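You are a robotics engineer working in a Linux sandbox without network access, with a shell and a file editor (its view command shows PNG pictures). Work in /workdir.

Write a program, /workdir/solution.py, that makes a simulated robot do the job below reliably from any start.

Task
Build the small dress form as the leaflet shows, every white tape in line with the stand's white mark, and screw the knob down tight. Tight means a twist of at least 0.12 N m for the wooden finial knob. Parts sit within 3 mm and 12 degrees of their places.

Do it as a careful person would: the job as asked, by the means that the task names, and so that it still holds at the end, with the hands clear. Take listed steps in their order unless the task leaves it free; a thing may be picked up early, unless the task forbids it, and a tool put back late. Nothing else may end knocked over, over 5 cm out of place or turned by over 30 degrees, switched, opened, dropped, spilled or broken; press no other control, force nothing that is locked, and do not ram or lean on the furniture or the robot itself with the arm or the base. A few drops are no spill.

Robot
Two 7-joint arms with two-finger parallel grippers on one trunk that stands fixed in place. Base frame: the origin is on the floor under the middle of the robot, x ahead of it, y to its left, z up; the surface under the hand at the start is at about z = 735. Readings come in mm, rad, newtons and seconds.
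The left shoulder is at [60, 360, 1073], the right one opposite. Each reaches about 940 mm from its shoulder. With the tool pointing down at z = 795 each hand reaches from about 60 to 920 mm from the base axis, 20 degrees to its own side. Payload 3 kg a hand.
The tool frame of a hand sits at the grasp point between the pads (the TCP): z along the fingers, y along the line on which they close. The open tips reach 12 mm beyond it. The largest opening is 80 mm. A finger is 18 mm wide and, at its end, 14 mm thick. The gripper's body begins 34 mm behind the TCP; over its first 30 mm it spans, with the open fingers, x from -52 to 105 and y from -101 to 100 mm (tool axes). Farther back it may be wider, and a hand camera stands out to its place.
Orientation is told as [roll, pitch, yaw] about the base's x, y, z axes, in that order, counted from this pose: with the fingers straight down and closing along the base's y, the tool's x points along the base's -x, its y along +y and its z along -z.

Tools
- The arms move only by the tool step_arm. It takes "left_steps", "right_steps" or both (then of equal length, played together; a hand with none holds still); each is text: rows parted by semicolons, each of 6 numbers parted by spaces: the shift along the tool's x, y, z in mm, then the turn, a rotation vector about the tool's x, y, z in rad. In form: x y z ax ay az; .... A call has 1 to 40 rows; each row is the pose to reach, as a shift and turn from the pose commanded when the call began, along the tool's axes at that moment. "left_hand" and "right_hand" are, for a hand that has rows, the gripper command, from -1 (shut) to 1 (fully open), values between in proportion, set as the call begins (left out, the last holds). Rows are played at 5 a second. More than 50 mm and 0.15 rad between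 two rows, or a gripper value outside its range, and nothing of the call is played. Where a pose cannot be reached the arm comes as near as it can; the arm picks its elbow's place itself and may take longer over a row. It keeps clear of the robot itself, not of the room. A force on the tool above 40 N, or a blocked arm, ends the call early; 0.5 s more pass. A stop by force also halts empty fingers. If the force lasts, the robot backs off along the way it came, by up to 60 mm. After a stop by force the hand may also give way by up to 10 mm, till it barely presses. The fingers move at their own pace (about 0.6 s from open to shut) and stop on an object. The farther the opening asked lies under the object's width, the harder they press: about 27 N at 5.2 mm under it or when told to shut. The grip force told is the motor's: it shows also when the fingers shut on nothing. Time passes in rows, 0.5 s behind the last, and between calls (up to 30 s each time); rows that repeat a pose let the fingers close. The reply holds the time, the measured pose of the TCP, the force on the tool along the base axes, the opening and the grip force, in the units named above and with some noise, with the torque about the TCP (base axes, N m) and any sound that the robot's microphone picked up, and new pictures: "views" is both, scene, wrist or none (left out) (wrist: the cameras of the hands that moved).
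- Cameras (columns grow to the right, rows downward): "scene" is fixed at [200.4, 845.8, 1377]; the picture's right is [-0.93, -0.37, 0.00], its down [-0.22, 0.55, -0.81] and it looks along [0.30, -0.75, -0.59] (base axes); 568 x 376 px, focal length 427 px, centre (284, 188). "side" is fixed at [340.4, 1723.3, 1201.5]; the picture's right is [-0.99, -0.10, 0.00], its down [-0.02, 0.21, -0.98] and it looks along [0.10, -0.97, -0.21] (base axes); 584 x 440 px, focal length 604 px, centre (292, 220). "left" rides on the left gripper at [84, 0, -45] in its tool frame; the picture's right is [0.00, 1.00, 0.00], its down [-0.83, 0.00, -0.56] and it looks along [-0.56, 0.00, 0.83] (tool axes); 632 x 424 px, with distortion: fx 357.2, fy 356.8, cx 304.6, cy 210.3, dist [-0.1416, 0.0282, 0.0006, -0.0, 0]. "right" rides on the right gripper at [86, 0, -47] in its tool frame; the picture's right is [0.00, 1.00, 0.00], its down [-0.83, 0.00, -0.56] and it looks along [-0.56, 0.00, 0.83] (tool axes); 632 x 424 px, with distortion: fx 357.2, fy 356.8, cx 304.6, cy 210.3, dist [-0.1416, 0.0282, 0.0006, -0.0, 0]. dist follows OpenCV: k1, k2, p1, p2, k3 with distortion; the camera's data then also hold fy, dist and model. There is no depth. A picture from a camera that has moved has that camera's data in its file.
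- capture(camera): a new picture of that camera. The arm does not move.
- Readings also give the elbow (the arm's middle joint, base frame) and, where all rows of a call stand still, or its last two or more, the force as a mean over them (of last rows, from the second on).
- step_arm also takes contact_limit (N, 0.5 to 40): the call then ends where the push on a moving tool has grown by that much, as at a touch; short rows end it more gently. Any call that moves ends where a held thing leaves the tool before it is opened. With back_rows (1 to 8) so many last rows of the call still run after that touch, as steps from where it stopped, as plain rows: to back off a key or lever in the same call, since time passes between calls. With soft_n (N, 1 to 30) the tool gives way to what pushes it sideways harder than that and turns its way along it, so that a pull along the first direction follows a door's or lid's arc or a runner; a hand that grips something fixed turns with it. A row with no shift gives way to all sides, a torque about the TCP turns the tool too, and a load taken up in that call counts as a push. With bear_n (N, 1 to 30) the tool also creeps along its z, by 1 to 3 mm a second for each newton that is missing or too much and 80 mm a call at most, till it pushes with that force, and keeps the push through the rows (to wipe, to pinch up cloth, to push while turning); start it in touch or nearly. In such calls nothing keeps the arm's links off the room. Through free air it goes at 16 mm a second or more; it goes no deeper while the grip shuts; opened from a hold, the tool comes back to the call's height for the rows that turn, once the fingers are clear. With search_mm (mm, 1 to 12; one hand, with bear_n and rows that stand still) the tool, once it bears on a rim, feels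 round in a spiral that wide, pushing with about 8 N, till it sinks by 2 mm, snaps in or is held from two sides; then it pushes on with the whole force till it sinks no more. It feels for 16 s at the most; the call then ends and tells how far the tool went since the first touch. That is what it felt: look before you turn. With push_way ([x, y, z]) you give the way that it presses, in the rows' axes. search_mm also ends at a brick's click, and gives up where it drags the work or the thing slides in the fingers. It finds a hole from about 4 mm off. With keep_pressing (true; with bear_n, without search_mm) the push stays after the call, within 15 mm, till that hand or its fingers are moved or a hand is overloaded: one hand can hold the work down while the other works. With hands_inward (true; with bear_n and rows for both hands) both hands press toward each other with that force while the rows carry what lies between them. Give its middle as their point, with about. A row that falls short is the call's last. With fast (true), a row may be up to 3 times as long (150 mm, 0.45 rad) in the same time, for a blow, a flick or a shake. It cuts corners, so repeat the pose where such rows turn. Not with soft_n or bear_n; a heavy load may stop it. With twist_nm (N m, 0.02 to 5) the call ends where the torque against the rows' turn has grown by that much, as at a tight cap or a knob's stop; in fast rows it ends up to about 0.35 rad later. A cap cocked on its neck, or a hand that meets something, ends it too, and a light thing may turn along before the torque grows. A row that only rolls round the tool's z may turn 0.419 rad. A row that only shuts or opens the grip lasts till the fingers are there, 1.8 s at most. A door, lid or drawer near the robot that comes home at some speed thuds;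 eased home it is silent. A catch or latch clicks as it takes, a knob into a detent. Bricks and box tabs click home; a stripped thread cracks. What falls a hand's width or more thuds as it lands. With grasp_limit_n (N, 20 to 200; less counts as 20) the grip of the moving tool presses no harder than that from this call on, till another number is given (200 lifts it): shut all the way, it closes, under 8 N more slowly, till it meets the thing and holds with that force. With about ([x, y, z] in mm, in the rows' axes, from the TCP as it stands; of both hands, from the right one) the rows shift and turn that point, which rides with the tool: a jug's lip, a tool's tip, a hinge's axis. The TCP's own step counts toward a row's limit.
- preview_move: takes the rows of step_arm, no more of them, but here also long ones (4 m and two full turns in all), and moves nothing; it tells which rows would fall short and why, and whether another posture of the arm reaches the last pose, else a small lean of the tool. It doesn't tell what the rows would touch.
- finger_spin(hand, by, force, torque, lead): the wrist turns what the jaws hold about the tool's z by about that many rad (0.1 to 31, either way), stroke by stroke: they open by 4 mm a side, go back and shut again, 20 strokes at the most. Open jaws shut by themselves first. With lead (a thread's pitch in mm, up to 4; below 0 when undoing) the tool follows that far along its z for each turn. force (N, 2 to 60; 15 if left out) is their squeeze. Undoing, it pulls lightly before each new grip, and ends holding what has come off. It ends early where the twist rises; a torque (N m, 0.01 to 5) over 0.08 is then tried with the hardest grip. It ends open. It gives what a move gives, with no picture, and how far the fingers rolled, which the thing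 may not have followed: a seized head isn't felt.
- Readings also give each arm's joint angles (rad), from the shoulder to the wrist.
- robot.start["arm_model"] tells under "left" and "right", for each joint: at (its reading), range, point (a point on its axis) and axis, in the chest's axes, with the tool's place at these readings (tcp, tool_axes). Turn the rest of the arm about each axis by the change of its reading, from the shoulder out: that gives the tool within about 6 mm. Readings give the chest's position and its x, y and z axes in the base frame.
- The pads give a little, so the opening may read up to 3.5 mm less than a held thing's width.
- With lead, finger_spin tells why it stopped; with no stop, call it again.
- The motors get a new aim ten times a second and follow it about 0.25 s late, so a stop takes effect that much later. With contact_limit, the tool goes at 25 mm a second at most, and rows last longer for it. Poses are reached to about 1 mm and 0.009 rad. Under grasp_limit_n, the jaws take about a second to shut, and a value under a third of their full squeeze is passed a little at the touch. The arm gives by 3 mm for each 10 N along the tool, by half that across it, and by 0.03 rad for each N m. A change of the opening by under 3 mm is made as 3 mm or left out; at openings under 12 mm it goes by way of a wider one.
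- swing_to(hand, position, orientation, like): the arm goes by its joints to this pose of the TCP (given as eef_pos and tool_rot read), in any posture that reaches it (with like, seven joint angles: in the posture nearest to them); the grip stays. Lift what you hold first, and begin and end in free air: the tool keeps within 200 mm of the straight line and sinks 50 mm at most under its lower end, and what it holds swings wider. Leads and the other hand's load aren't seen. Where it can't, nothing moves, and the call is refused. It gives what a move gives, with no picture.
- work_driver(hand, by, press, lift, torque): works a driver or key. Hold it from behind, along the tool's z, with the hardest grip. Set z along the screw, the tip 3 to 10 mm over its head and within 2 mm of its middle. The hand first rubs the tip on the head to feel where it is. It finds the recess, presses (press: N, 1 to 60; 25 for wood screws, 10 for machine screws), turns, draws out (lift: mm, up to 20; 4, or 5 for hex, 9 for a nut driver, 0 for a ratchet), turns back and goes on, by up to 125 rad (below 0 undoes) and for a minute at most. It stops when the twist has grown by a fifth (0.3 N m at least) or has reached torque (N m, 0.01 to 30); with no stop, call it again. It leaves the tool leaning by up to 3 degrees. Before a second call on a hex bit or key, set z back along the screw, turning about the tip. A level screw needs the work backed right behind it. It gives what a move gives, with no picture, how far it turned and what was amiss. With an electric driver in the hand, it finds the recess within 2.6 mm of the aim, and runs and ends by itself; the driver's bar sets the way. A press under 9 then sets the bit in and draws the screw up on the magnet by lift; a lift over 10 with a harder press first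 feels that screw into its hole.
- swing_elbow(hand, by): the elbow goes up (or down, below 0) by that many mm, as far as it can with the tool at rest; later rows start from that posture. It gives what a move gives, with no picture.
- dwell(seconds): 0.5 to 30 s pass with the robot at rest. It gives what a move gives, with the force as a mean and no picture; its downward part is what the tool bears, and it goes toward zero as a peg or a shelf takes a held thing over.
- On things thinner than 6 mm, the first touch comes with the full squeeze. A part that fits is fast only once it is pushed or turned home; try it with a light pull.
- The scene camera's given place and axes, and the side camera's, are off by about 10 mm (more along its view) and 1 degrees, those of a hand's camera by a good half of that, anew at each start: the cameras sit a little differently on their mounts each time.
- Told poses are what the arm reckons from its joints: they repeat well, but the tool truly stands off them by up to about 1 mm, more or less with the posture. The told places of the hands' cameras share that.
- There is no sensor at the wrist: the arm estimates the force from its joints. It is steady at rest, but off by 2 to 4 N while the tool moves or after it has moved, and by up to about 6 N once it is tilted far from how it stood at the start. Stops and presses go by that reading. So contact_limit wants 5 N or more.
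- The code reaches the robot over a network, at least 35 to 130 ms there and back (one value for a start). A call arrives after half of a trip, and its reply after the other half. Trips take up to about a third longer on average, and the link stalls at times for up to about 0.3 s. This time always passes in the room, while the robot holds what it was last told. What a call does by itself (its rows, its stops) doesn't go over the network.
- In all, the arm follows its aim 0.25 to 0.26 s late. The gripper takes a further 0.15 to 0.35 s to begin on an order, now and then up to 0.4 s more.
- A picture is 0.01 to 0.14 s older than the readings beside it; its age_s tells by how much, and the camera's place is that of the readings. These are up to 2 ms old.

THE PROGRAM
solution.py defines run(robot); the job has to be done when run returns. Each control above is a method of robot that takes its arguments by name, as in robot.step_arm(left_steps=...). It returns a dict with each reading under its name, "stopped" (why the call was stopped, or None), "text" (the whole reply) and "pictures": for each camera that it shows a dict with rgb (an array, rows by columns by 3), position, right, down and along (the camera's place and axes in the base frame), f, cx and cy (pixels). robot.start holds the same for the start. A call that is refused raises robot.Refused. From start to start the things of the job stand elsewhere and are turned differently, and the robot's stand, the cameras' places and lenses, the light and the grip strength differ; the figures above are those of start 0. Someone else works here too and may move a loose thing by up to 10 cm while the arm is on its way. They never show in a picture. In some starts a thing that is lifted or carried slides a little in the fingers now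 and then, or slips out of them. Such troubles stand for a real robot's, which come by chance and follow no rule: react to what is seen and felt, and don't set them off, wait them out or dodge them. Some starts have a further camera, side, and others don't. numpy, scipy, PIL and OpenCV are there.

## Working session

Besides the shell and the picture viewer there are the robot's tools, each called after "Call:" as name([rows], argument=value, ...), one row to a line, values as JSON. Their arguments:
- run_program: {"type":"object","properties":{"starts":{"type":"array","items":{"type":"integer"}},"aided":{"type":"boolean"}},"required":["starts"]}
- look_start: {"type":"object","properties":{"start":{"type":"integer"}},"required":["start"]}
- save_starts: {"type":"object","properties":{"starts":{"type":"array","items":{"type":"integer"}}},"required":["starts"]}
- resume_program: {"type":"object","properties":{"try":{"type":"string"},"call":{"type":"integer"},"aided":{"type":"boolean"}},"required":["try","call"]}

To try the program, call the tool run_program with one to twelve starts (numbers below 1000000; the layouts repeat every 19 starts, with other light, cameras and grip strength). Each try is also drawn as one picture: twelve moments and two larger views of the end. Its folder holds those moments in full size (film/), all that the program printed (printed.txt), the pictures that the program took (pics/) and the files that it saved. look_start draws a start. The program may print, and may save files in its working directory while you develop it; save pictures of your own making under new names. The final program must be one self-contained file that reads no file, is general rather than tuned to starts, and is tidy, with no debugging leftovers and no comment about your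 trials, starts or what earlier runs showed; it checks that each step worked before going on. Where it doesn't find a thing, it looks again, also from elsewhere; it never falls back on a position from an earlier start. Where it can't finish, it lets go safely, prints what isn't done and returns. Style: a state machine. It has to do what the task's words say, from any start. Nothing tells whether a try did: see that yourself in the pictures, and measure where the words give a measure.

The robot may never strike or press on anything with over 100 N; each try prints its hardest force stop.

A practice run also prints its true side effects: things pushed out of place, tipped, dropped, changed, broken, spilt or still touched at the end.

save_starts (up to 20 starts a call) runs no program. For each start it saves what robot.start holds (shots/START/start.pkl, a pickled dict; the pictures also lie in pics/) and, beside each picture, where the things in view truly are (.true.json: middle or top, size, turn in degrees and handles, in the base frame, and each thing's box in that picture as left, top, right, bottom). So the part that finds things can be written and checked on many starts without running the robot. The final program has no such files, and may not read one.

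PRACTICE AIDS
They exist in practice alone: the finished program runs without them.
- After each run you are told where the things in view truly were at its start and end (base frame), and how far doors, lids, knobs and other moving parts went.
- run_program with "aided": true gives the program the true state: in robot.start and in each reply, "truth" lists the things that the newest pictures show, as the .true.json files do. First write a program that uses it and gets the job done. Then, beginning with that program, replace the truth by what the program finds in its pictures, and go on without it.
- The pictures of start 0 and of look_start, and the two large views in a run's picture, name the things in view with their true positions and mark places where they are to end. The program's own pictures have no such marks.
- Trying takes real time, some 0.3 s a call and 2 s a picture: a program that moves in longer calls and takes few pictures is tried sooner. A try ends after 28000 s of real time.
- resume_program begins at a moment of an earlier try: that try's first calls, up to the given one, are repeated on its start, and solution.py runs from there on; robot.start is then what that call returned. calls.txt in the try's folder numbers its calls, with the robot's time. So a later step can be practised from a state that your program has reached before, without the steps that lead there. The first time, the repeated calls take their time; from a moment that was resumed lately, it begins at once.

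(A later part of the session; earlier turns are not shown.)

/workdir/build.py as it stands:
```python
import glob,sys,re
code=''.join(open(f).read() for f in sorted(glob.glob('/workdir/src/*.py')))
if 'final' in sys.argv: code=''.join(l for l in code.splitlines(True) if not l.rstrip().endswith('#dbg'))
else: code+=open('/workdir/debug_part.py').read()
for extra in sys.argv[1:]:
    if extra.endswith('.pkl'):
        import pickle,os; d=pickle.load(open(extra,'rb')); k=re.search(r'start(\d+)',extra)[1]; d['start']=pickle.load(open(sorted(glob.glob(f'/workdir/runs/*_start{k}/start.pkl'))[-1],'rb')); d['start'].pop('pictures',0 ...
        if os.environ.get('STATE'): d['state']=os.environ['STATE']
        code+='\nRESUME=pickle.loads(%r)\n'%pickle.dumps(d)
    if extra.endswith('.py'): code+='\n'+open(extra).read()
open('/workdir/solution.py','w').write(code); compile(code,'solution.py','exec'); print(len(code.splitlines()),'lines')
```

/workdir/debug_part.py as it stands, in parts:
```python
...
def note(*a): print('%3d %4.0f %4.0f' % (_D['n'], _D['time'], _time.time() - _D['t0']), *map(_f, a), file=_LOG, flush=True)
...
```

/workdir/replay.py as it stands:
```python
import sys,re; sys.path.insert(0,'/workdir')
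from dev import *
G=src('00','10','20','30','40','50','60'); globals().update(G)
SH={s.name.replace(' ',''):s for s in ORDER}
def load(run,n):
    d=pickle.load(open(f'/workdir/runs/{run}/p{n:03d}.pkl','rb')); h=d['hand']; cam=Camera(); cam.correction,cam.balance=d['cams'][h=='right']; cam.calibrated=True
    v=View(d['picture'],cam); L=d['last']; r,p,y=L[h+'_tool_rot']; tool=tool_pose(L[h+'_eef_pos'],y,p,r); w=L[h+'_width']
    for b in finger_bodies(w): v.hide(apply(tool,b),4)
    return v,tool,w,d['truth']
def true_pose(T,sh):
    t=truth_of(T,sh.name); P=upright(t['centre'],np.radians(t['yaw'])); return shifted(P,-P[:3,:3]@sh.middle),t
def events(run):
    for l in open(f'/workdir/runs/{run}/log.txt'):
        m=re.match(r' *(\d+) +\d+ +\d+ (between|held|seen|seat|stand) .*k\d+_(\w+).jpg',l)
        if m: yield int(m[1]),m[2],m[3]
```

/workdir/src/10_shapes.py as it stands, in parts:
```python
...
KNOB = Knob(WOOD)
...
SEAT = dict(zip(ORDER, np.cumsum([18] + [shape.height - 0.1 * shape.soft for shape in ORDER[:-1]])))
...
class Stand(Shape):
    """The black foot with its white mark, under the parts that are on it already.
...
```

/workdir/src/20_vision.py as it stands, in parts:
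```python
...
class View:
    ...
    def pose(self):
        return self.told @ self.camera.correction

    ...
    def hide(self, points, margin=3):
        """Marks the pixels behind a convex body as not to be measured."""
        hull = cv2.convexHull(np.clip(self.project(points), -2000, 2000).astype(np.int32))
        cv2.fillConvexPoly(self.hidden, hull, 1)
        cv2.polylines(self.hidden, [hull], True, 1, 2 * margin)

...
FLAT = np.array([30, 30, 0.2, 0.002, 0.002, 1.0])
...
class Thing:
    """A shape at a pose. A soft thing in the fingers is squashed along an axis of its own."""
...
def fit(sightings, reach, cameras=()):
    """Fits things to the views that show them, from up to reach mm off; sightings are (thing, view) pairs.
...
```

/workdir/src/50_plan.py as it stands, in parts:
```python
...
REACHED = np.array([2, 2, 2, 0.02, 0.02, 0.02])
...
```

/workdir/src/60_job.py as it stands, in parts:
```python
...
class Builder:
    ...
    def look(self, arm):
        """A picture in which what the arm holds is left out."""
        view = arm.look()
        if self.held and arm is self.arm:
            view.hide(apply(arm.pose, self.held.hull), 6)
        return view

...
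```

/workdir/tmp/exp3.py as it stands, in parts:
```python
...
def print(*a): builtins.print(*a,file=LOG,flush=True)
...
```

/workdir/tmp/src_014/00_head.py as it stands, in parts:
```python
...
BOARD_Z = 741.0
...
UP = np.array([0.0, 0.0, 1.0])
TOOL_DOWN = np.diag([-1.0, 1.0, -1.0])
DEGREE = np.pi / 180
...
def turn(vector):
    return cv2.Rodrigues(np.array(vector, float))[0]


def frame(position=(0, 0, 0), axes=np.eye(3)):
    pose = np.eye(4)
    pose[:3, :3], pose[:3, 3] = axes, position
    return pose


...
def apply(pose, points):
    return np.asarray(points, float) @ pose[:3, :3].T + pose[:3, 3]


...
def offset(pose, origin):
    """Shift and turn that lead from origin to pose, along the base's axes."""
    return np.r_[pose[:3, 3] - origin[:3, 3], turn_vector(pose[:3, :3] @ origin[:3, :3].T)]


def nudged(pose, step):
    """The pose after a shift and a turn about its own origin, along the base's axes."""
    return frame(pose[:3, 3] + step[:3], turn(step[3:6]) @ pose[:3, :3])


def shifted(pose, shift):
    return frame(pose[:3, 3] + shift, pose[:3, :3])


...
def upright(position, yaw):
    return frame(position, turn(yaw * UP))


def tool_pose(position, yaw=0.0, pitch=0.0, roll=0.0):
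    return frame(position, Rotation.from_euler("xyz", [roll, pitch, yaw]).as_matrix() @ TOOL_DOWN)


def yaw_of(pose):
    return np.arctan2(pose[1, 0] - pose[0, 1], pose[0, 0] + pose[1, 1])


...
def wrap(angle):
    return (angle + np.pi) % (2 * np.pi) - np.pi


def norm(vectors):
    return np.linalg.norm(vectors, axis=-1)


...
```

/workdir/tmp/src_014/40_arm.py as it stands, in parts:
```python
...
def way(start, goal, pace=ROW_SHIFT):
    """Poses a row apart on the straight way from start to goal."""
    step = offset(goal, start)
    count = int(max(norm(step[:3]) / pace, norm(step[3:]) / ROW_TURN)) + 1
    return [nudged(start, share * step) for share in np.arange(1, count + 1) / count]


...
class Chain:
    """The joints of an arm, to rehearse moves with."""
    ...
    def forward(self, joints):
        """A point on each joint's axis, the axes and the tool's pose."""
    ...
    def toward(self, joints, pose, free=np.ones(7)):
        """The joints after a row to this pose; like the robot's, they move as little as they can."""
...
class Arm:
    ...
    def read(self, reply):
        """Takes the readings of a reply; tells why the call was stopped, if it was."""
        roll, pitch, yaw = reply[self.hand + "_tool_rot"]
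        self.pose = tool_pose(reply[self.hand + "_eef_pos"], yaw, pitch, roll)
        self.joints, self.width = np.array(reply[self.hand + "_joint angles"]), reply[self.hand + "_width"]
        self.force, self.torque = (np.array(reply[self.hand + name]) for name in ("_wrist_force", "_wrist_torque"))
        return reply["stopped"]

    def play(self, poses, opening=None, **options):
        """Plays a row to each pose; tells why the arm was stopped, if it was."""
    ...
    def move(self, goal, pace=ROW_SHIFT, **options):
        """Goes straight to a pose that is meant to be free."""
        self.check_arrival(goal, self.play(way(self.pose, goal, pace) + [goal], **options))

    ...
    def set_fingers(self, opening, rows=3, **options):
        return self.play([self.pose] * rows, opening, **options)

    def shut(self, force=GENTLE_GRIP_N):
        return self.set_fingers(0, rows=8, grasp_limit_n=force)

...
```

```bash
cd /workdir && python - <<'E'
import re,pickle
for n in (290,293,296,299,302,304):
    d=pickle.load(open(f'runs/015_start0/p{n}.pkl','rb'))
    print(n,[(x['centre'],x['yaw'],x['tilt']) for x in d['truth'] if 'knob' in x['name'] or 'stand' in x['name']])
t=open('runs/015_start0/texts.txt').read()
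for blk in re.split(r'\n(?=\d+ (?:step_arm|dwell|capture|finger_spin|swing_to))',t):
    n=int(blk.split()[0])
    g=lambda k:(re.search(k+r': (.*)',blk) or [0,''])[1]
    if 'capture' not in blk[:14]: print(n,blk.split()[1][:5],g('time'),g('right_eef_pos'),g('right_tool_rot'),'F',g('right_wrist_force'),'T',g('right_wrist_torque'),g('right_width'),g('right_gripper_force'),g('heard'))
E
```

```text
290 [([506.0, 8.0, 869.0], 112.0, 0), ([506.0, 8.0, 1008.0], 64.0, 0)]
293 [([505.0, 6.0, 869.0], 114.0, 0), ([508.0, 6.0, 1013.0], 68.0, 1)]
296 [([505.0, 6.0, 869.0], 114.0, 0), ([506.0, 9.0, 1013.0], 68.0, 2)]
299 [([505.0, 6.0, 869.0], 114.0, 0), ([505.0, 6.0, 1008.0], 68.0, 0)]
302 [([505.0, 6.0, 869.0], 114.0, 0), ([505.0, 6.0, 1008.0], 68.0, 0)]
304 [([505.0, 6.0, 869.0], 114.0, 0), ([505.0, 6.0, 1008.0], 67.0, 0)]
285 swing 515.0 [507.0, 7.8, 1090.7] [0.0, 0.0, 1.391] F [-2.2, -1.6, 0.1] T [0.02, -0.27, 0.02] 25.8 15.3 
286 step_ 516.4 [507.0, 6.3, 1033.1] [-0.003, 0.007, 1.4] F [-1.9, -1.7, 1.3] T [0.01, -0.26, 0.07] 25.8 15.3 
288 step_ 518.0 [505.1, 6.9, 1021.4] [0.002, 0.001, 1.4] F [-4.6, 0.2, 0.0] T [-0.1, -0.53, 0.12] 25.8 16.0 
289 step_ 520.0 [505.5, 6.9, 1011.5] [0.009, 0.005, 1.399] F [-3.8, 0.8, 1.7] T [-0.13, -0.4, -0.01] 26.2 16.3 
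291 step_ 521.1 [508.7, 6.2, 1022.8] [-0.004, -0.003, 1.391] F [-2.5, -1.4, 2.8] T [-0.15, -0.25, -0.08] 26.2 16.1 
292 step_ 522.5 [508.1, 5.3, 1020.2] [0.002, 0.0, 1.391] F [-1.1, 0.3, 0.0] T [-0.26, 0.05, 0.05] 25.8 16.1 
294 step_ 523.6 [506.4, 8.0, 1020.2] [0.01, 0.005, 1.4] F [-2.8, -2.0, 0.8] T [0.02, -0.32, 0.04] 25.8 16.3 
295 step_ 525.1 [506.2, 8.0, 1020.0] [0.007, 0.002, 1.4] F [-2.5, -1.9, -0.1] T [0.04, -0.19, 0.02] 25.8 15.8 
297 step_ 526.2 [504.8, 4.8, 1020.7] [-0.002, -0.003, 1.391] F [-0.6, -2.4, -0.4] T [0.14, 0.01, 0.08] 25.8 16.0 
298 step_ 528.1 [505.0, 5.1, 1015.7] [0.0, 0.007, 1.393] F [2.0, -0.9, 0.6] T [-0.06, 0.21, 0.01] 25.8 16.4 
300 step_ 529.2 [505.1, 6.5, 1021.3] [0.01, 0.001, 1.403] F [-3.5, -0.6, -0.3] T [-0.07, -0.49, -0.08] 25.8 15.8 
301 step_ 530.8 [505.2, 5.3, 1016.1] [0.01, 0.0, 1.401] F [-2.1, -3.0, 1.2] T [0.15, -0.41, 0.09] 25.8 15.7 
303 step_ 532.9 [505.2, 5.3, 1016.1] [0.01, 0.0, 1.393] F [-2.9, -2.9, 0.3] T [0.13, -0.49, 0.06] 38.0 0.1 
```

```bash
cd /workdir && cat > tmp/x_knob.py <<'E'
def see(b):
    arm=b.arm; view=arm.look()
    view.hide(apply(b.stand.pose@frame(SEAT[KNOB]*UP),KNOB.points),6); st=Thing(Stand(b.stacked),upright([*b.stand.pose[:2,3],BOARD_Z],yaw_of(b.stand.pose)),FLAT); fit([(st,view)],6); b.stand=st
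    t=_D['truth']['wooden finial knob']; s=_D['truth']['iron dress form stand']
    return 'rel %.0f stand %s %s'%(wrap((t['yaw']-s['yaw']+150)*DEGREE)/DEGREE-150,s['centre'][:2],s['yaw'])
def stroke(b,opening,limit,deg=45):
    arm=b.arm
    arm.move(tool_pose([*b.stand.pose[:2,3],1006.5],80*DEGREE))
    arm.set_fingers(opening,rows=7,grasp_limit_n=limit); f=_D['last']['right_gripper_force']
    s=arm.play([nudged(arm.pose,np.r_[0,0,0,0,0,-a*DEGREE]) for a in np.arange(7.5,deg+1,7.5)]); t1=arm.torque[2]; f2=_D['last']['right_gripper_force']
    arm.set_fingers(38,rows=4)
    note('stroke',opening,'grip',f,f2,'T',t1,see(b))
def experiment(b):
    arm=b.arm
    note(see(b))
    for o,l,n in ((25.2,200,5),(24.3,200,3),(0,20,3),(0,200,4)):
        for i in range(n): stroke(b,o,l)
    for F in (6,10,14,18,24):
        arm.move(tool_pose([*b.stand.pose[:2,3],1011],80*DEGREE)); arm.shut(200); z0=arm.pose[2,3]; f0=arm.force[2]
        arm.play([arm.pose]*6,bear_n=F); note('bear',F,'sank',z0-arm.pose[2,3],'force',arm.force[2]-f0)
        arm.set_fingers(38,rows=4)
E
python - <<'E'
import pickle
d=pickle.load(open('/workdir/runs/014_start0/s284.pkl','rb')); d['n']=317; d['held']=None
pickle.dump(d,open('/workdir/runs/016_start0/s317.pkl','wb'))
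E
python build.py runs/016_start0/s317.pkl tmp/x_knob.py; grep -n -E '^ *(31|32|33|34|35|36|317|318) ' runs/016_start0/calls.txt; tail -2 runs/016_start0/calls.txt
```

```text
1568 lines
31:31 55.0 s step_arm
32:32 57.9 s swing_to
33:33 59.1 s step_arm
34:34 59.2 s capture
35:35 60.4 s step_arm
36:36 62.8 s swing_to
317:317 688.2 s finger_spin
318:318 688.3 s capture
390 826.0 s dwell
391 826.1 s capture
```

Call:
resume_program(try="016_start0", call=317, aided=true)

```text
start 0: the program ran to its end; ended at 854 s after 96 calls; force stops 0; side effects: none; picture: runs/017_start0/film.png
truly, at the start (base frame, mm): iron dress form stand middle [506.0, 8.0, 869.0], turned 112.0 degrees; turned column middle [304.0, 66.0, 761.0], turned 7.0 degrees; purple felt slice middle [539.0, -356.0, 751.0], turned 49.0 degrees; blue felt slice middle [514.0, 455.0, 751.0], turned 132.0 degrees; teal felt slice middle [352.0, -81.0, 751.0], turned -143.0 degrees; green felt slice middle [566.0, 321.0, 751.0], turned 99.0 degrees; yellow felt slice middle [349.0, -325.0, 751.0], turned 66.0 degrees; orange felt slice middle [487.0, 231.0, 751.0], turned 9.0 degrees; red felt slice middle [361.0, 323.0, 751.0], turned -137.0 degrees; pink felt slice middle [626.0, -179.0, 752.0], turned -137.0 degrees; cream felt neck middle [504.0, 118.0, 749.0], turned -4.0 degrees; brass neck cap middle [487.0, 162.0, 746.0], turned -101.0 degrees; wooden finial knob middle [449.0, -110.0, 756.0], turned -5.0 degrees; dress form project board middle [482.0, 45.0, 738.0], turned -89.0 degrees; dress form leaflet middle [870.0, 186.0, 868.0], turned -105.0 degrees
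truly, at the end (base frame, mm): iron dress form stand middle [504.0, 6.0, 869.0], turned 107.0 degrees; turned column middle [503.0, 6.0, 779.0], turned 164.0 degrees; purple felt slice middle [502.0, 6.0, 809.0], turned 105.0 degrees; blue felt slice middle [502.0, 6.0, 829.0], turned 107.0 degrees; teal felt slice middle [502.0, 6.0, 849.0], turned 108.0 degrees; green felt slice middle [504.0, 7.0, 869.0], turned 107.0 degrees; yellow felt slice middle [507.0, 7.0, 889.0], turned 107.0 degrees; orange felt slice middle [508.0, 8.0, 909.0], turned 107.0 degrees; red felt slice middle [508.0, 8.0, 929.0], turned 107.0 degrees; pink felt slice middle [505.0, 7.0, 950.0], turned 107.0 degrees; cream felt neck middle [503.0, 6.0, 969.0], turned 25.0 degrees; brass neck cap middle [504.0, 6.0, 982.0], turned -67.0 degrees; wooden finial knob middle [504.0, 6.0, 1003.0], turned -99.0 degrees; dress form project board middle [482.0, 45.0, 738.0], turned -89.0 degrees; dress form leaflet middle [870.0, 186.0, 868.0], turned -105.0 degrees
```

```bash
cd /workdir; cat runs/017_start0/log.txt | cut -c1-220
```

```text
318  688  355 rel -26 stand [505.0, 7.0] 111.0
323  699  374 stroke 25.20 grip 7.80 8.30 T -0.12 rel -70 stand [505.0, 7.0] 111.0
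328  707  392 stroke 25.20 grip 8.10 7.10 T 0.10 rel -108 stand [505.0, 7.0] 111.0
333  715  409 stroke 25.20 grip 7.50 8.40 T 0.15 rel -127 stand [505.0, 7.0] 111.0
338  723  427 stroke 25.20 grip 7.80 7.20 T -0.03 rel -128 stand [505.0, 7.0] 111.0
343  732  448 stroke 25.20 grip 8.00 7.70 T 0.09 rel -128 stand [505.0, 7.0] 111.0
348  740  471 stroke 24.30 grip 10.30 11.20 T 0.02 rel -129 stand [505.0, 7.0] 110.0
353  749  495 stroke 24.30 grip 10.00 11.90 T -0.11 rel -135 stand [505.0, 7.0] 110.0
358  757  518 stroke 24.30 grip 10.50 10.40 T 0.17 rel -178 stand [505.0, 7.0] 110.0
363  765  537 stroke 0 grip 15.80 16.80 T -0.01 rel -203 stand [505.0, 7.0] 110.0
368  774  555 stroke 0 grip 18.00 15.50 T -0.10 rel -203 stand [505.0, 7.0] 110.0
373  782  577 stroke 0 grip 18.00 16.10 T 0.04 rel -203 stand [505.0, 7.0] 110.0
378  790  595 stroke 0 grip 26.70 27.00 T -0.01 rel -203 stand [505.0, 7.0] 109.0
383  798  612 stroke 0 grip 27.30 26.80 T 0.09 rel -203 stand [505.0, 7.0] 109.0
388  806  632 stroke 0 grip 27.10 26.70 T 0.06 rel -206 stand [504.0, 6.0] 108.0
393  814  650 stroke 0 grip 27.10 26.80 T 0.17 rel -206 stand [504.0, 6.0] 107.0
396  821  673 bear 6 sank 0.20 force 3.10
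400  828  695 bear 10 sank 0.50 force 11.30
404  836  726 bear 14 sank 0.50 force 14.10
408  844  752 bear 18 sank 0.50 force 17.60
412  852  773 bear 24 sank 1.50 force 20.60
413  854  779 end
```

```bash
cd /workdir && cat > tmp/x_knob.py <<'E'
def tr(b):
    b.arm.look()
    T=_D['truth']; t=T['wooden finial knob']; s=T['iron dress form stand']
    return 'rel %.0f stand %s %s tilt %s knob %s %s z %s'%(wrap((t['yaw']-s['yaw']+150)*DEGREE)/DEGREE-150,s['centre'],s['yaw'],s['tilt'],t['centre'],t['tilt'],[T[n]['centre'][2] for n in ('yellow felt slice','pink felt slice','cream felt neck')])
def experiment(b):
    arm=b.arm
    note(tr(b))
    for rep in range(2):
        arm.move(tool_pose([504.3,5.9,1006.5],95*DEGREE)); arm.shut(200); p0=arm.pose
        for a in range(10,151,10):
            s=arm.play([nudged(p0,np.r_[0,0,0,0,0,-(a-d)*DEGREE]) for d in (5,0)],twist_nm=0.25)
            note(a,'%.1f'%(yaw_of(arm.pose@frame(axes=TOOL_DOWN))/DEGREE),'STOP' if s else '-','T',arm.torque[2],tr(b))
        arm.set_fingers(38,rows=4); note('open',tr(b))
E
python build.py runs/016_start0/s317.pkl tmp/x_knob.py
```

```text
1560 lines
```

Call:
resume_program(try="016_start0", call=317, aided=true)

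```text
start 0: the program ran to its end; ended at 740 s after 69 calls; force stops 0; side effects: df finial is still touched; picture: runs/018_start0/film.png
truly, at the start (base frame, mm): iron dress form stand middle [506.0, 8.0, 869.0], turned 112.0 degrees; turned column middle [304.0, 66.0, 761.0], turned 7.0 degrees; purple felt slice middle [539.0, -356.0, 751.0], turned 49.0 degrees; blue felt slice middle [514.0, 455.0, 751.0], turned 132.0 degrees; teal felt slice middle [352.0, -81.0, 751.0], turned -143.0 degrees; green felt slice middle [566.0, 321.0, 751.0], turned 99.0 degrees; yellow felt slice middle [349.0, -325.0, 751.0], turned 66.0 degrees; orange felt slice middle [487.0, 231.0, 751.0], turned 9.0 degrees; red felt slice middle [361.0, 323.0, 751.0], turned -137.0 degrees; pink felt slice middle [626.0, -179.0, 752.0], turned -137.0 degrees; cream felt neck middle [504.0, 118.0, 749.0], turned -4.0 degrees; brass neck cap middle [487.0, 162.0, 746.0], turned -101.0 degrees; wooden finial knob middle [449.0, -110.0, 756.0], turned -5.0 degrees; dress form project board middle [482.0, 45.0, 738.0], turned -89.0 degrees; dress form leaflet middle [870.0, 186.0, 868.0], turned -105.0 degrees
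truly, at the end (base frame, mm): iron dress form stand middle [502.0, -3.0, 870.0], turned 71.0 degrees; turned column middle [500.0, -3.0, 779.0], turned 128.0 degrees; purple felt slice middle [500.0, -2.0, 809.0], turned 69.0 degrees; blue felt slice middle [499.0, -3.0, 829.0], turned 71.0 degrees; teal felt slice middle [500.0, -3.0, 849.0], turned 73.0 degrees; green felt slice middle [502.0, -3.0, 869.0], turned 72.0 degrees; yellow felt slice middle [505.0, -5.0, 889.0], turned 71.0 degrees; orange felt slice middle [506.0, -5.0, 909.0], turned 72.0 degrees; red felt slice middle [507.0, -5.0, 929.0], turned 71.0 degrees; pink felt slice middle [504.0, -4.0, 950.0], turned 71.0 degrees; cream felt neck middle [502.0, -3.0, 969.0], turned -10.0 degrees; brass neck cap middle [503.0, -4.0, 983.0], turned -103.0 degrees; wooden finial knob middle [503.0, -4.0, 1003.0], turned 158.0 degrees; dress form project board middle [482.0, 45.0, 738.0], turned -89.0 degrees; dress form leaflet middle [870.0, 186.0, 868.0], turned -105.0 degrees
```

```bash
cd /workdir; grep -v '!' runs/018_start0/log.txt | cut -c1-220; grep -i heard runs/018_start0/texts.txt
```

```text
318  688  102 rel -26 stand [505.0, 7.0, 869.0] 111.0 tilt 0 knob [505.0, 7.0, 1003.0] 0 z [889.0, 950.0, 969.0]
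322  697  114 10 85.1 - T 0.08 rel -36 stand [505.0, 7.0, 869.0] 111.0 tilt 0 knob [505.0, 7.0, 1003.0] 0 z [889.0, 950.0, 969.0]
324  698  119 20 74.9 - T -0.05 rel -46 stand [505.0, 7.0, 869.0] 111.0 tilt 0 knob [505.0, 7.0, 1003.0] 0 z [889.0, 950.0, 969.0]
326  699  124 30 64.8 - T 0.00 rel -56 stand [505.0, 7.0, 869.0] 111.0 tilt 0 knob [505.0, 7.0, 1003.0] 0 z [889.0, 950.0, 969.0]
328  700  129 40 55.3 - T 0.01 rel -66 stand [506.0, 7.0, 869.0] 111.0 tilt 0 knob [506.0, 7.0, 1003.0] 0 z [889.0, 950.0, 969.0]
330  701  134 50 44.9 - T 0.13 rel -76 stand [506.0, 8.0, 869.0] 111.0 tilt 0 knob [506.0, 7.0, 1003.0] 0 z [889.0, 950.0, 969.0]
332  702  139 60 35.0 - T 0.01 rel -86 stand [506.0, 7.0, 869.0] 111.0 tilt 0 knob [506.0, 7.0, 1003.0] 0 z [889.0, 950.0, 969.0]
334  703  144 70 25.0 - T -0.10 rel -96 stand [506.0, 7.0, 869.0] 111.0 tilt 0 knob [506.0, 7.0, 1003.0] 0 z [889.0, 950.0, 969.0]
336  704  149 80 20.0 STOP T 0.04 rel -104 stand [506.0, 7.0, 869.0] 111.0 tilt 0 knob [506.0, 7.0, 1003.0] 0 z [889.0, 950.0, 969.0]
338  705  154 90 17.2 STOP T 0.21 rel -101 stand [507.0, 7.0, 869.0] 108.0 tilt 0 knob [507.0, 7.0, 1003.0] 0 z [889.0, 950.0, 969.0]
340  706  158 100 -4.9 - T 0.07 rel -120 stand [506.0, 5.0, 869.0] 105.0 tilt 0 knob [506.0, 6.0, 1003.0] 0 z [889.0, 950.0, 969.0]
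342  707  163 110 -15.3 - T -0.08 rel -125 stand [504.0, 7.0, 869.0] 100.0 tilt 1 knob [505.0, 7.0, 1003.0] 1 z [889.0, 950.0, 969.0]
344  708  167 120 -20.2 STOP T 0.00 rel -126 stand [506.0, 8.0, 869.0] 95.0 tilt 1 knob [506.0, 6.0, 1004.0] 1 z [889.0, 950.0, 969.0]
346  710  171 130 -35.1 - T 0.03 rel -131 stand [508.0, 4.0, 869.0] 85.0 tilt 0 knob [507.0, 4.0, 1003.0] 0 z [889.0, 950.0, 969.0]
348  711  176 140 -44.9 - T 0.06 rel -135 stand [505.0, 3.0, 870.0] 80.0 tilt 1 knob [506.0, 6.0, 1004.0] 1 z [890.0, 951.0, 969.0]
350  712  181 150 -55.3 - T 0.11 rel -144 stand [505.0, 3.0, 870.0] 79.0 tilt 1 knob [505.0, 5.0, 1004.0] 1 z [890.0, 950.0, 969.0]
352  714  186 open rel -144 stand [504.0, 0.0, 869.0] 79.0 tilt 0 knob [504.0, 0.0, 1003.0] 0 z [889.0, 950.0, 969.0]
356  722  199 10 85.3 - T 0.07 rel -145 stand [505.0, 1.0, 869.0] 79.0 tilt 0 knob [505.0, 1.0, 1003.0] 0 z [889.0, 950.0, 969.0]
358  723  204 20 74.6 - T 0.04 rel -147 stand [504.0, -1.0, 869.0] 77.0 tilt 0 knob [503.0, 0.0, 1003.0] 0 z [889.0, 950.0, 969.0]
360  724  209 30 65.2 - T 0.13 rel -155 stand [502.0, -1.0, 870.0] 75.0 tilt 1 knob [501.0, 0.0, 1003.0] 1 z [889.0, 950.0, 969.0]
362  725  214 40 54.8 - T 0.11 rel -164 stand [502.0, -1.0, 870.0] 74.0 tilt 1 knob [501.0, 0.0, 1003.0] 1 z [889.0, 950.0, 969.0]
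364  726  220 50 45.1 - T 0.12 rel -174 stand [501.0, -1.0, 870.0] 74.0 tilt 1 knob [499.0, 1.0, 1004.0] 1 z [890.0, 951.0, 969.0]
366  728  225 60 35.2 - T 0.06 rel -184 stand [500.0, 0.0, 870.0] 74.0 tilt 1 knob [499.0, 3.0, 1004.0] 1 z [890.0, 951.0, 970.0]
368  729  230 70 24.9 - T -0.06 rel -194 stand [500.0, 0.0, 870.0] 73.0 tilt 1 knob [498.0, 3.0, 1004.0] 1 z [890.0, 951.0, 970.0]
370  730  236 80 15.1 - T 0.05 rel -204 stand [500.0, 1.0, 870.0] 73.0 tilt 2 knob [498.0, 4.0, 1004.0] 2 z [890.0, 951.0, 970.0]
372  731  242 90 4.7 - T 0.03 rel -214 stand [499.0, 2.0, 871.0] 73.0 tilt 2 knob [497.0, 6.0, 1005.0] 2 z [891.0, 952.0, 970.0]
374  732  247 100 -5.0 - T -0.04 rel -224 stand [499.0, 2.0, 871.0] 73.0 tilt 2 knob [497.0, 7.0, 1005.0] 2 z [891.0, 952.0, 970.0]
376  733  253 110 -13.1 STOP T 0.16 rel -232 stand [500.0, 3.0, 871.0] 73.0 tilt 2 knob [498.0, 8.0, 1005.0] 2 z [891.0, 952.0, 970.0]
378  734  258 120 -25.2 - T -0.02 rel -242 stand [499.0, 3.0, 871.0] 71.0 tilt 3 knob [498.0, 9.0, 1005.0] 3 z [891.0, 952.0, 970.0]
380  735  264 130 -34.9 - T 0.10 rel -252 stand [500.0, 4.0, 871.0] 71.0 tilt 3 knob [499.0, 10.0, 1005.0] 3 z [891.0, 952.0, 970.0]
382  736  269 140 -44.9 - T 0.03 rel -262 stand [500.0, 4.0, 871.0] 71.0 tilt 3 knob [500.0, 11.0, 1005.0] 3 z [891.0, 952.0, 971.0]
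384  737  275 150 -55.1 - T -0.08 rel -273 stand [500.0, 5.0, 872.0] 71.0 tilt 3 knob [499.0, 12.0, 1005.0] 3 z [891.0, 952.0, 971.0]
386  740  283 open rel -273 stand [502.0, -3.0, 870.0] 71.0 tilt 1 knob [503.0, -4.0, 1003.0] 1 z [889.0, 950.0, 969.0]
386  740  283 end
```

```bash
cd /workdir && python - <<'E'
import re,pickle,glob
for f in sorted(glob.glob('runs/016_start0/p*.pkl'))[:8]:
    d=pickle.load(open(f,'rb')); T={x['name']:x for x in d['truth']}
    print(f[-8:],[T[n]['centre'][2] for n in ('green felt slice','yellow felt slice','pink felt slice','cream felt neck','brass neck cap','wooden finial knob')],T['brass neck cap']['foot_top_z'],T['wooden finial knob']['foot_top_z'],T['brass neck cap']['yaw']-T['iron dress form stand']['yaw'])
E
cat > tmp/t_side.py <<'E'
import sys; sys.path.insert(0,'.')
from replay import *
st=pickle.load(open('runs/014_start0/start.pkl','rb')); ch=Chain(st,'left'); print(ch.limits.round(2).tolist())
for az in(-69,21):
 for up in (1,-1):
  for pitch in (0,15):
    d=turn(az*DEGREE*UP)@np.array([np.cos(pitch*DEGREE),0,-np.sin(pitch*DEGREE)]); y=np.cross(d,up*UP); y/=norm(y); x=np.cross(y,d)
    P=frame(np.array([505,7,869])-16*d,np.c_[x,y,d])
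    best=None
    rng=np.random.default_rng(0)
    for k in range(30):
        j=rng.uniform(*ch.limits.T)*.7+.3*ch.limits.mean(1)
        for s in way(ch.forward(j)[2],P,80)+[P]*3: j=ch.toward(j,s)
        links,tool=ch.links(j); slack=np.abs(j[:,None]-ch.limits).min(); low=(links[:,2]-links[:,3]).min()
        if norm(offset(tool,P)/REACHED)<1 and low>760 and (best is None or slack>best[0]): best=slack,low,j
    print(az,up,pitch,best and (round(best[0],2),round(best[1]),best[2].round(2).tolist()))
E
python tmp/t_side.py
```

```text
p287.pkl [868.0, 888.0, 949.0, 968.0, 982.0, 1030.0] [976.0, 987.0] [1014.0, 1045.0] -175.0
p291.pkl [868.0, 888.0, 949.0, 968.0, 982.0, 1008.0] [976.0, 987.0] [993.0, 1024.0] -175.0
p298.pkl [868.0, 888.0, 949.0, 968.0, 982.0, 1008.0] [976.0, 987.0] [992.0, 1023.0] -175.0
p305.pkl [868.0, 888.0, 949.0, 968.0, 982.0, 1008.0] [976.0, 987.0] [992.0, 1023.0] -175.0
p312.pkl [868.0, 888.0, 949.0, 968.0, 982.0, 1008.0] [976.0, 987.0] [992.0, 1023.0] -174.0
p315.pkl [869.0, 889.0, 950.0, 969.0, 982.0, 1006.0] [977.0, 988.0] [990.0, 1021.0] -173.0
p318.pkl [869.0, 889.0, 950.0, 969.0, 982.0, 1003.0] [977.0, 988.0] [988.0, 1019.0] -173.0
p321.pkl [869.0, 889.0, 950.0, 969.0, 982.0, 1003.0] [977.0, 988.0] [988.0, 1019.0] -174.0
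[[-2.86, 2.86], [-1.73, 1.73], [-2.86, 2.86], [0.1, 3.04], [-2.86, 2.86], [-0.58, 3.12], [-3.65, 2.08]]
-69 1 0 (np.float64(0.68), 811, [-0.75, 1.05, 1.07, 2.35, 2.0, 0.73, -0.26])
-69 1 15 (np.float64(0.66), 850, [-0.64, 0.79, 1.09, 2.34, 2.2, 0.56, -0.16])
-69 -1 0 (np.float64(0.54), 811, [-0.07, 0.55, 0.44, 2.42, 2.22, 1.26, -3.1])
-69 -1 15 (np.float64(0.59), 850, [0.08, 0.39, 0.39, 2.42, 2.27, 0.96, -2.96])
21 1 0 (np.float64(0.88), 811, [1.39, 0.66, -0.35, 2.16, -1.58, 1.35, -0.35])
21 1 15 (np.float64(0.83), 850, [1.2, 0.49, -0.21, 2.21, -1.59, 1.16, -0.46])
21 -1 0 (np.float64(0.16), 811, [1.53, 0.69, -0.48, 2.16, -1.52, 1.27, -3.49])
21 -1 15 (np.float64(0.21), 826, [2.27, 1.44, -1.23, 2.34, -0.07, 0.29, 1.86])
```

```bash
cd /workdir && cat > tmp/x_knob.py <<'E'
def tr(b):
    b.arm.look()
    T=_D['truth']; t=T['wooden finial knob']; s=T['iron dress form stand']
    return 'rel %.0f stand %s %s tilt %s knob %s'%(wrap((t['yaw']-s['yaw']+200)*DEGREE)/DEGREE-200,s['centre'],s['yaw'],s['tilt'],t['centre'])
def experiment(b):
    arm=b.arm; L=b.arms[0]
    d=turn(-69*DEGREE*UP)@np.array([1.,0,0]); y=np.cross(d,UP); x=np.cross(y,d)
    P=frame(np.array([505.8,7.6,869])-16*d,np.c_[x,y,d]); pre=shifted(P,-130*d+60*UP)
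    r=L.robot.swing_to(hand='left',position=pre[:3,3].tolist(),orientation=Rotation.from_matrix(pre[:3,:3]@TOOL_DOWN).as_euler('xyz').tolist(),like=[-0.75, 1.05, 1.07, 2.35, 2.0, 0.73, -0.26]); L.read(r)
    note('left',offset(L.pose,pre),L.joints)
    L.move(shifted(P,-70*d),opening=80); L.move(P,pace=15); L.shut(200); note('left',L.width,tr(b))
    for rep in range(5):
        arm.move(tool_pose([504.3,5.9,1006.5],95*DEGREE)); arm.shut(200); p0=arm.pose
        for a in range(30,121,30):
            s=arm.play([nudged(arm.pose,np.r_[0,0,0,0,0,-d*DEGREE]) for d in range(5,31,5)],twist_nm=0.45)
            note(a,'%.1f'%(yaw_of(arm.pose@frame(axes=TOOL_DOWN))/DEGREE),'STOP' if s else '-','T',arm.torque[2],'L',_D['last']['left_wrist_torque'][2],tr(b))
        arm.set_fingers(38,rows=4); note('open',_D['last']['left_wrist_torque'][2])
E
python build.py runs/016_start0/s317.pkl tmp/x_knob.py
```

```text
1564 lines
```

Call:
resume_program(try="016_start0", call=317, aided=true)

```text
start 0: the program ran to its end; ended at 779 s after 60 calls; force stops 0; side effects: df green is still touched; picture: runs/019_start0/film.png
truly, at the start (base frame, mm): iron dress form stand middle [506.0, 8.0, 869.0], turned 112.0 degrees; turned column middle [304.0, 66.0, 761.0], turned 7.0 degrees; purple felt slice middle [539.0, -356.0, 751.0], turned 49.0 degrees; blue felt slice middle [514.0, 455.0, 751.0], turned 132.0 degrees; teal felt slice middle [352.0, -81.0, 751.0], turned -143.0 degrees; green felt slice middle [566.0, 321.0, 751.0], turned 99.0 degrees; yellow felt slice middle [349.0, -325.0, 751.0], turned 66.0 degrees; orange felt slice middle [487.0, 231.0, 751.0], turned 9.0 degrees; red felt slice middle [361.0, 323.0, 751.0], turned -137.0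 degrees; pink felt slice middle [626.0, -179.0, 752.0], turned -137.0 degrees; cream felt neck middle [504.0, 118.0, 749.0], turned -4.0 degrees; brass neck cap middle [487.0, 162.0, 746.0], turned -101.0 degrees; wooden finial knob middle [449.0, -110.0, 756.0], turned -5.0 degrees; dress form project board middle [482.0, 45.0, 738.0], turned -89.0 degrees; dress form leaflet middle [870.0, 186.0, 868.0], turned -105.0 degrees
truly, at the end (base frame, mm): iron dress form stand middle [504.0, 7.0, 869.0], turned 110.0 degrees; turned column middle [505.0, 7.0, 779.0], turned 167.0 degrees; purple felt slice middle [504.0, 7.0, 809.0], turned 108.0 degrees; blue felt slice middle [503.0, 6.0, 829.0], turned 110.0 degrees; teal felt slice middle [504.0, 6.0, 849.0], turned 112.0 degrees; green felt slice middle [504.0, 7.0, 869.0], turned 111.0 degrees; yellow felt slice middle [508.0, 8.0, 889.0], turned 110.0 degrees; orange felt slice middle [509.0, 9.0, 909.0], turned 110.0 degrees; red felt slice middle [508.0, 8.0, 928.0], turned 110.0 degrees; pink felt slice middle [505.0, 7.0, 949.0], turned 110.0 degrees; cream felt neck middle [503.0, 6.0, 968.0], turned 28.0 degrees; brass neck cap middle [503.0, 6.0, 982.0], turned -64.0 degrees; wooden finial knob middle [503.0, 6.0, 1003.0], turned 67.0 degrees; dress form project board middle [482.0, 45.0, 738.0], turned -89.0 degrees; dress form leaflet middle [870.0, 186.0, 868.0], turned -105.0 degrees
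```

```bash
cd /workdir; grep -v '!' runs/019_start0/log.txt | cut -c1-220; grep -i heard runs/019_start0/texts.txt
```

```text
318  692  107 left [-0.2 0.3 0.5 0.0 -0.0 -0.2] [-1.3 0.8 1.3 2.7 1.8 0.8 0.0]
322  698  117 left 30.80 rel -26 stand [505.0, 7.0, 869.0] 111.0 tilt 0 knob [505.0, 7.0, 1003.0]
326  707  150 30 64.7 - T -0.11 L 0.18 rel -56 stand [505.0, 7.0, 869.0] 111.0 tilt 0 knob [505.0, 7.0, 1003.0]
328  710  162 60 34.7 - T 0.07 L 0.18 rel -86 stand [505.0, 7.0, 869.0] 111.0 tilt 0 knob [505.0, 7.0, 1003.0]
330  711  171 90 5.0 - T -0.03 L 0.14 rel -115 stand [505.0, 7.0, 869.0] 111.0 tilt 0 knob [505.0, 7.0, 1003.0]
332  713  182 120 -24.9 - T 0.14 L 0.13 rel -145 stand [505.0, 7.0, 869.0] 111.0 tilt 0 knob [505.0, 7.0, 1003.0]
333  715  188 open 0.07
337  723  221 30 64.9 - T 0.00 L 0.03 rel -175 stand [505.0, 7.0, 869.0] 111.0 tilt 0 knob [505.0, 7.0, 1003.0]
339  725  229 60 34.9 - T -0.07 L 0.03 rel -204 stand [505.0, 7.0, 869.0] 111.0 tilt 0 knob [505.0, 7.0, 1003.0]
341  727  238 90 5.0 - T 0.02 L -0.05 rel -231 stand [505.0, 7.0, 869.0] 111.0 tilt 0 knob [505.0, 7.0, 1003.0]
343  729  246 120 -25.1 - T 0.20 L -0.04 rel -260 stand [505.0, 7.0, 869.0] 111.0 tilt 0 knob [505.0, 7.0, 1003.0]
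344  731  252 open 0.05
348  739  282 30 64.9 - T 0.11 L -0.02 rel -290 stand [505.0, 7.0, 869.0] 111.0 tilt 0 knob [505.0, 7.0, 1003.0]
350  741  291 60 34.8 - T 0.09 L -0.06 rel -320 stand [505.0, 8.0, 869.0] 111.0 tilt 0 knob [505.0, 7.0, 1003.0]
352  743  299 90 5.0 - T -0.06 L 0.04 rel -349 stand [505.0, 7.0, 869.0] 111.0 tilt 0 knob [505.0, 7.0, 1003.0]
354  745  307 120 -24.9 - T 0.27 L -0.01 rel -379 stand [505.0, 7.0, 869.0] 111.0 tilt 0 knob [504.0, 6.0, 1003.0]
355  747  313 open 0.06
359  755  349 30 65.1 - T 0.15 L 0.25 rel -43 stand [505.0, 7.0, 869.0] 111.0 tilt 0 knob [504.0, 7.0, 1003.0]
361  757  360 60 35.0 - T 0.11 L 0.30 rel -43 stand [505.0, 7.0, 869.0] 111.0 tilt 0 knob [504.0, 7.0, 1003.0]
363  760  370 90 5.3 - T 0.17 L -0.06 rel -44 stand [505.0, 7.0, 869.0] 111.0 tilt 0 knob [504.0, 7.0, 1003.0]
365  762  378 120 -25.0 - T 0.07 L 0.07 rel -44 stand [505.0, 7.0, 869.0] 111.0 tilt 0 knob [504.0, 7.0, 1003.0]
366  763  385 open 0.02
370  772  419 30 64.9 - T 0.13 L 0.04 rel -43 stand [505.0, 7.0, 869.0] 110.0 tilt 0 knob [505.0, 7.0, 1003.0]
372  774  428 60 35.2 - T 0.24 L 0.01 rel -43 stand [506.0, 7.0, 869.0] 110.0 tilt 0 knob [505.0, 7.0, 1002.0]
374  776  438 90 5.3 - T 0.33 L -0.04 rel -44 stand [505.0, 7.0, 869.0] 110.0 tilt 0 knob [505.0, 7.0, 1002.0]
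376  778  450 120 -25.0 - T 0.15 L 0.09 rel -43 stand [505.0, 7.0, 869.0] 110.0 tilt 0 knob [505.0, 7.0, 1003.0]
377  779  458 open 0.22
377  779  458 end
```

```bash
cd /workdir && cat > tmp/x_knob.py <<'E'
def tr(b):
    b.arm.look()
    T=_D['truth']; t=T['wooden finial knob']; s=T['iron dress form stand']
    r=t['yaw']-s['yaw']; b.rel=b.rel+wrap((r-b.rel)*DEGREE)/DEGREE
    return 'rel %.0f stand %s %s tilt %s knob %s %s'%(b.rel,s['centre'],s['yaw'],s['tilt'],t['centre'],[T[n]['centre'][2] for n in ('yellow felt slice','pink felt slice','cream felt neck')])
def experiment(b):
    arm=b.arm; b.rel=-26
    for o,l in ((26.3,200),(25.2,200),(24.3,200),(0,20),(0,25),(0,200)):
        for i in range(6):
            arm.move(tool_pose([504.3,5.9,1006.5],60*DEGREE))
            arm.set_fingers(o,rows=6,grasp_limit_n=l); f=_D['last']['right_gripper_force']; r0=b.rel
            s=arm.play([nudged(arm.pose,np.r_[0,0,0,0,0,-a*DEGREE]) for a in np.arange(7.5,76,7.5)]); t1=arm.torque[2]; f2=_D['last']['right_gripper_force']
            arm.set_fingers(38,rows=3)
            note('stroke',o,'grip',f,f2,'T',t1,tr(b))
            if r0-b.rel<8: break
E
python - <<'E'
import pickle
d=pickle.load(open('/workdir/runs/014_start0/s284.pkl','rb')); d['n']=321; d['held']=None
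pickle.dump(d,open('/workdir/runs/019_start0/s321.pkl','wb'))
E
python build.py runs/019_start0/s321.pkl tmp/x_knob.py
```

```text
1562 lines
```

Call:
resume_program(try="019_start0", call=321, aided=true)

```text
start 0: the program ran to its end; ended at 848 s after 80 calls; force stops 0; side effects: df green is still touched; picture: runs/020_start0/film.png
truly, at the start (base frame, mm): iron dress form stand middle [506.0, 8.0, 869.0], turned 112.0 degrees; turned column middle [304.0, 66.0, 761.0], turned 7.0 degrees; purple felt slice middle [539.0, -356.0, 751.0], turned 49.0 degrees; blue felt slice middle [514.0, 455.0, 751.0], turned 132.0 degrees; teal felt slice middle [352.0, -81.0, 751.0], turned -143.0 degrees; green felt slice middle [566.0, 321.0, 751.0], turned 99.0 degrees; yellow felt slice middle [349.0, -325.0, 751.0], turned 66.0 degrees; orange felt slice middle [487.0, 231.0, 751.0], turned 9.0 degrees; red felt slice middle [361.0, 323.0, 751.0], turned -137.0 degrees; pink felt slice middle [626.0, -179.0, 752.0], turned -137.0 degrees; cream felt neck middle [504.0, 118.0, 749.0], turned -4.0 degrees; brass neck cap middle [487.0, 162.0, 746.0], turned -101.0 degrees; wooden finial knob middle [449.0, -110.0, 756.0], turned -5.0 degrees; dress form project board middle [482.0, 45.0, 738.0], turned -89.0 degrees; dress form leaflet middle [870.0, 186.0, 868.0], turned -105.0 degrees
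truly, at the end (base frame, mm): iron dress form stand middle [505.0, 7.0, 870.0], turned 110.0 degrees; turned column middle [506.0, 7.0, 780.0], turned 167.0 degrees; purple felt slice middle [505.0, 7.0, 810.0], turned 108.0 degrees; blue felt slice middle [504.0, 7.0, 830.0], turned 111.0 degrees; teal felt slice middle [504.0, 7.0, 849.0], turned 112.0 degrees; green felt slice middle [505.0, 7.0, 869.0], turned 111.0 degrees; yellow felt slice middle [508.0, 8.0, 889.0], turned 111.0 degrees; orange felt slice middle [509.0, 9.0, 909.0], turned 111.0 degrees; red felt slice middle [509.0, 8.0, 929.0], turned 111.0 degrees; pink felt slice middle [505.0, 7.0, 950.0], turned 110.0 degrees; cream felt neck middle [503.0, 6.0, 969.0], turned 28.0 degrees; brass neck cap middle [503.0, 6.0, 982.0], turned -64.0 degrees; wooden finial knob middle [503.0, 6.0, 1003.0], turned 94.0 degrees; dress form project board middle [482.0, 45.0, 738.0], turned -89.0 degrees; dress form leaflet middle [870.0, 186.0, 868.0], turned -105.0 degrees
```

```bash
cd /workdir; grep -v '!' runs/020_start0/log.txt | cut -c1-220; grep -i heard runs/020_start0/texts.txt
```

```text
326  708  155 stroke 26.30 grip 1.70 1.90 T 0.16 rel -67 stand [505.0, 7.0, 869.0] 111.0 tilt 0 knob [505.0, 7.0, 1003.0] [889.0, 950.0, 969.0]
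331  717  191 stroke 26.30 grip 0.40 1.50 T 0.05 rel -86 stand [505.0, 7.0, 869.0] 112.0 tilt 0 knob [505.0, 7.0, 1003.0] [889.0, 950.0, 969.0]
336  726  227 stroke 26.30 grip 1.40 2.20 T 0.02 rel -124 stand [505.0, 7.0, 869.0] 111.0 tilt 0 knob [505.0, 7.0, 1003.0] [889.0, 950.0, 969.0]
341  735  271 stroke 26.30 grip 2.90 2.60 T 0.03 rel -149 stand [505.0, 7.0, 869.0] 111.0 tilt 0 knob [505.0, 7.0, 1003.0] [889.0, 950.0, 969.0]
346  744  311 stroke 26.30 grip 2.10 2.00 T -0.11 rel -157 stand [505.0, 7.0, 869.0] 111.0 tilt 0 knob [505.0, 7.0, 1003.0] [889.0, 950.0, 969.0]
351  753  350 stroke 26.30 grip 0.90 25.80 T 0.22 rel -206 stand [505.0, 8.0, 869.0] 111.0 tilt 0 knob [505.0, 7.0, 1003.0] [889.0, 950.0, 968.0]
356  763  381 stroke 25.20 grip 7.50 7.50 T -0.07 rel -270 stand [505.0, 7.0, 869.0] 111.0 tilt 0 knob [505.0, 7.0, 1003.0] [889.0, 949.0, 968.0]
361  772  426 stroke 25.20 grip 8.10 7.40 T 0.03 rel -313 stand [505.0, 7.0, 869.0] 111.0 tilt 0 knob [505.0, 7.0, 1003.0] [889.0, 949.0, 968.0]
366  782  479 stroke 25.20 grip 8.00 7.80 T 0.17 rel -334 stand [505.0, 7.0, 870.0] 111.0 tilt 1 knob [503.0, 7.0, 1003.0] [889.0, 950.0, 969.0]
371  792  532 stroke 25.20 grip 5.30 6.40 T 0.11 rel -358 stand [505.0, 7.0, 870.0] 111.0 tilt 1 knob [503.0, 7.0, 1003.0] [889.0, 950.0, 968.0]
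376  801  579 stroke 25.20 grip 8.30 8.20 T 0.15 rel -376 stand [505.0, 7.0, 870.0] 111.0 tilt 1 knob [503.0, 6.0, 1003.0] [889.0, 950.0, 968.0]
381  810  636 stroke 25.20 grip 7.80 7.60 T 0.07 rel -376 stand [505.0, 7.0, 870.0] 111.0 tilt 1 knob [503.0, 7.0, 1003.0] [889.0, 949.0, 968.0]
386  819  693 stroke 24.30 grip 11.00 11.30 T 0.14 rel -376 stand [505.0, 7.0, 870.0] 111.0 tilt 1 knob [503.0, 6.0, 1003.0] [889.0, 950.0, 969.0]
391  829  751 stroke 0 grip 16.00 15.80 T 0.25 rel -377 stand [505.0, 7.0, 870.0] 111.0 tilt 1 knob [503.0, 6.0, 1003.0] [889.0, 950.0, 968.0]
396  839  807 stroke 0 grip 26.90 26.60 T 0.40 rel -377 stand [505.0, 7.0, 870.0] 111.0 tilt 1 knob [503.0, 6.0, 1003.0] [889.0, 950.0, 969.0]
401  848  857 stroke 0 grip 26.50 27.40 T 0.12 rel -376 stand [505.0, 7.0, 870.0] 110.0 tilt 1 knob [503.0, 6.0, 1003.0] [889.0, 950.0, 969.0]
401  848  857 end
```

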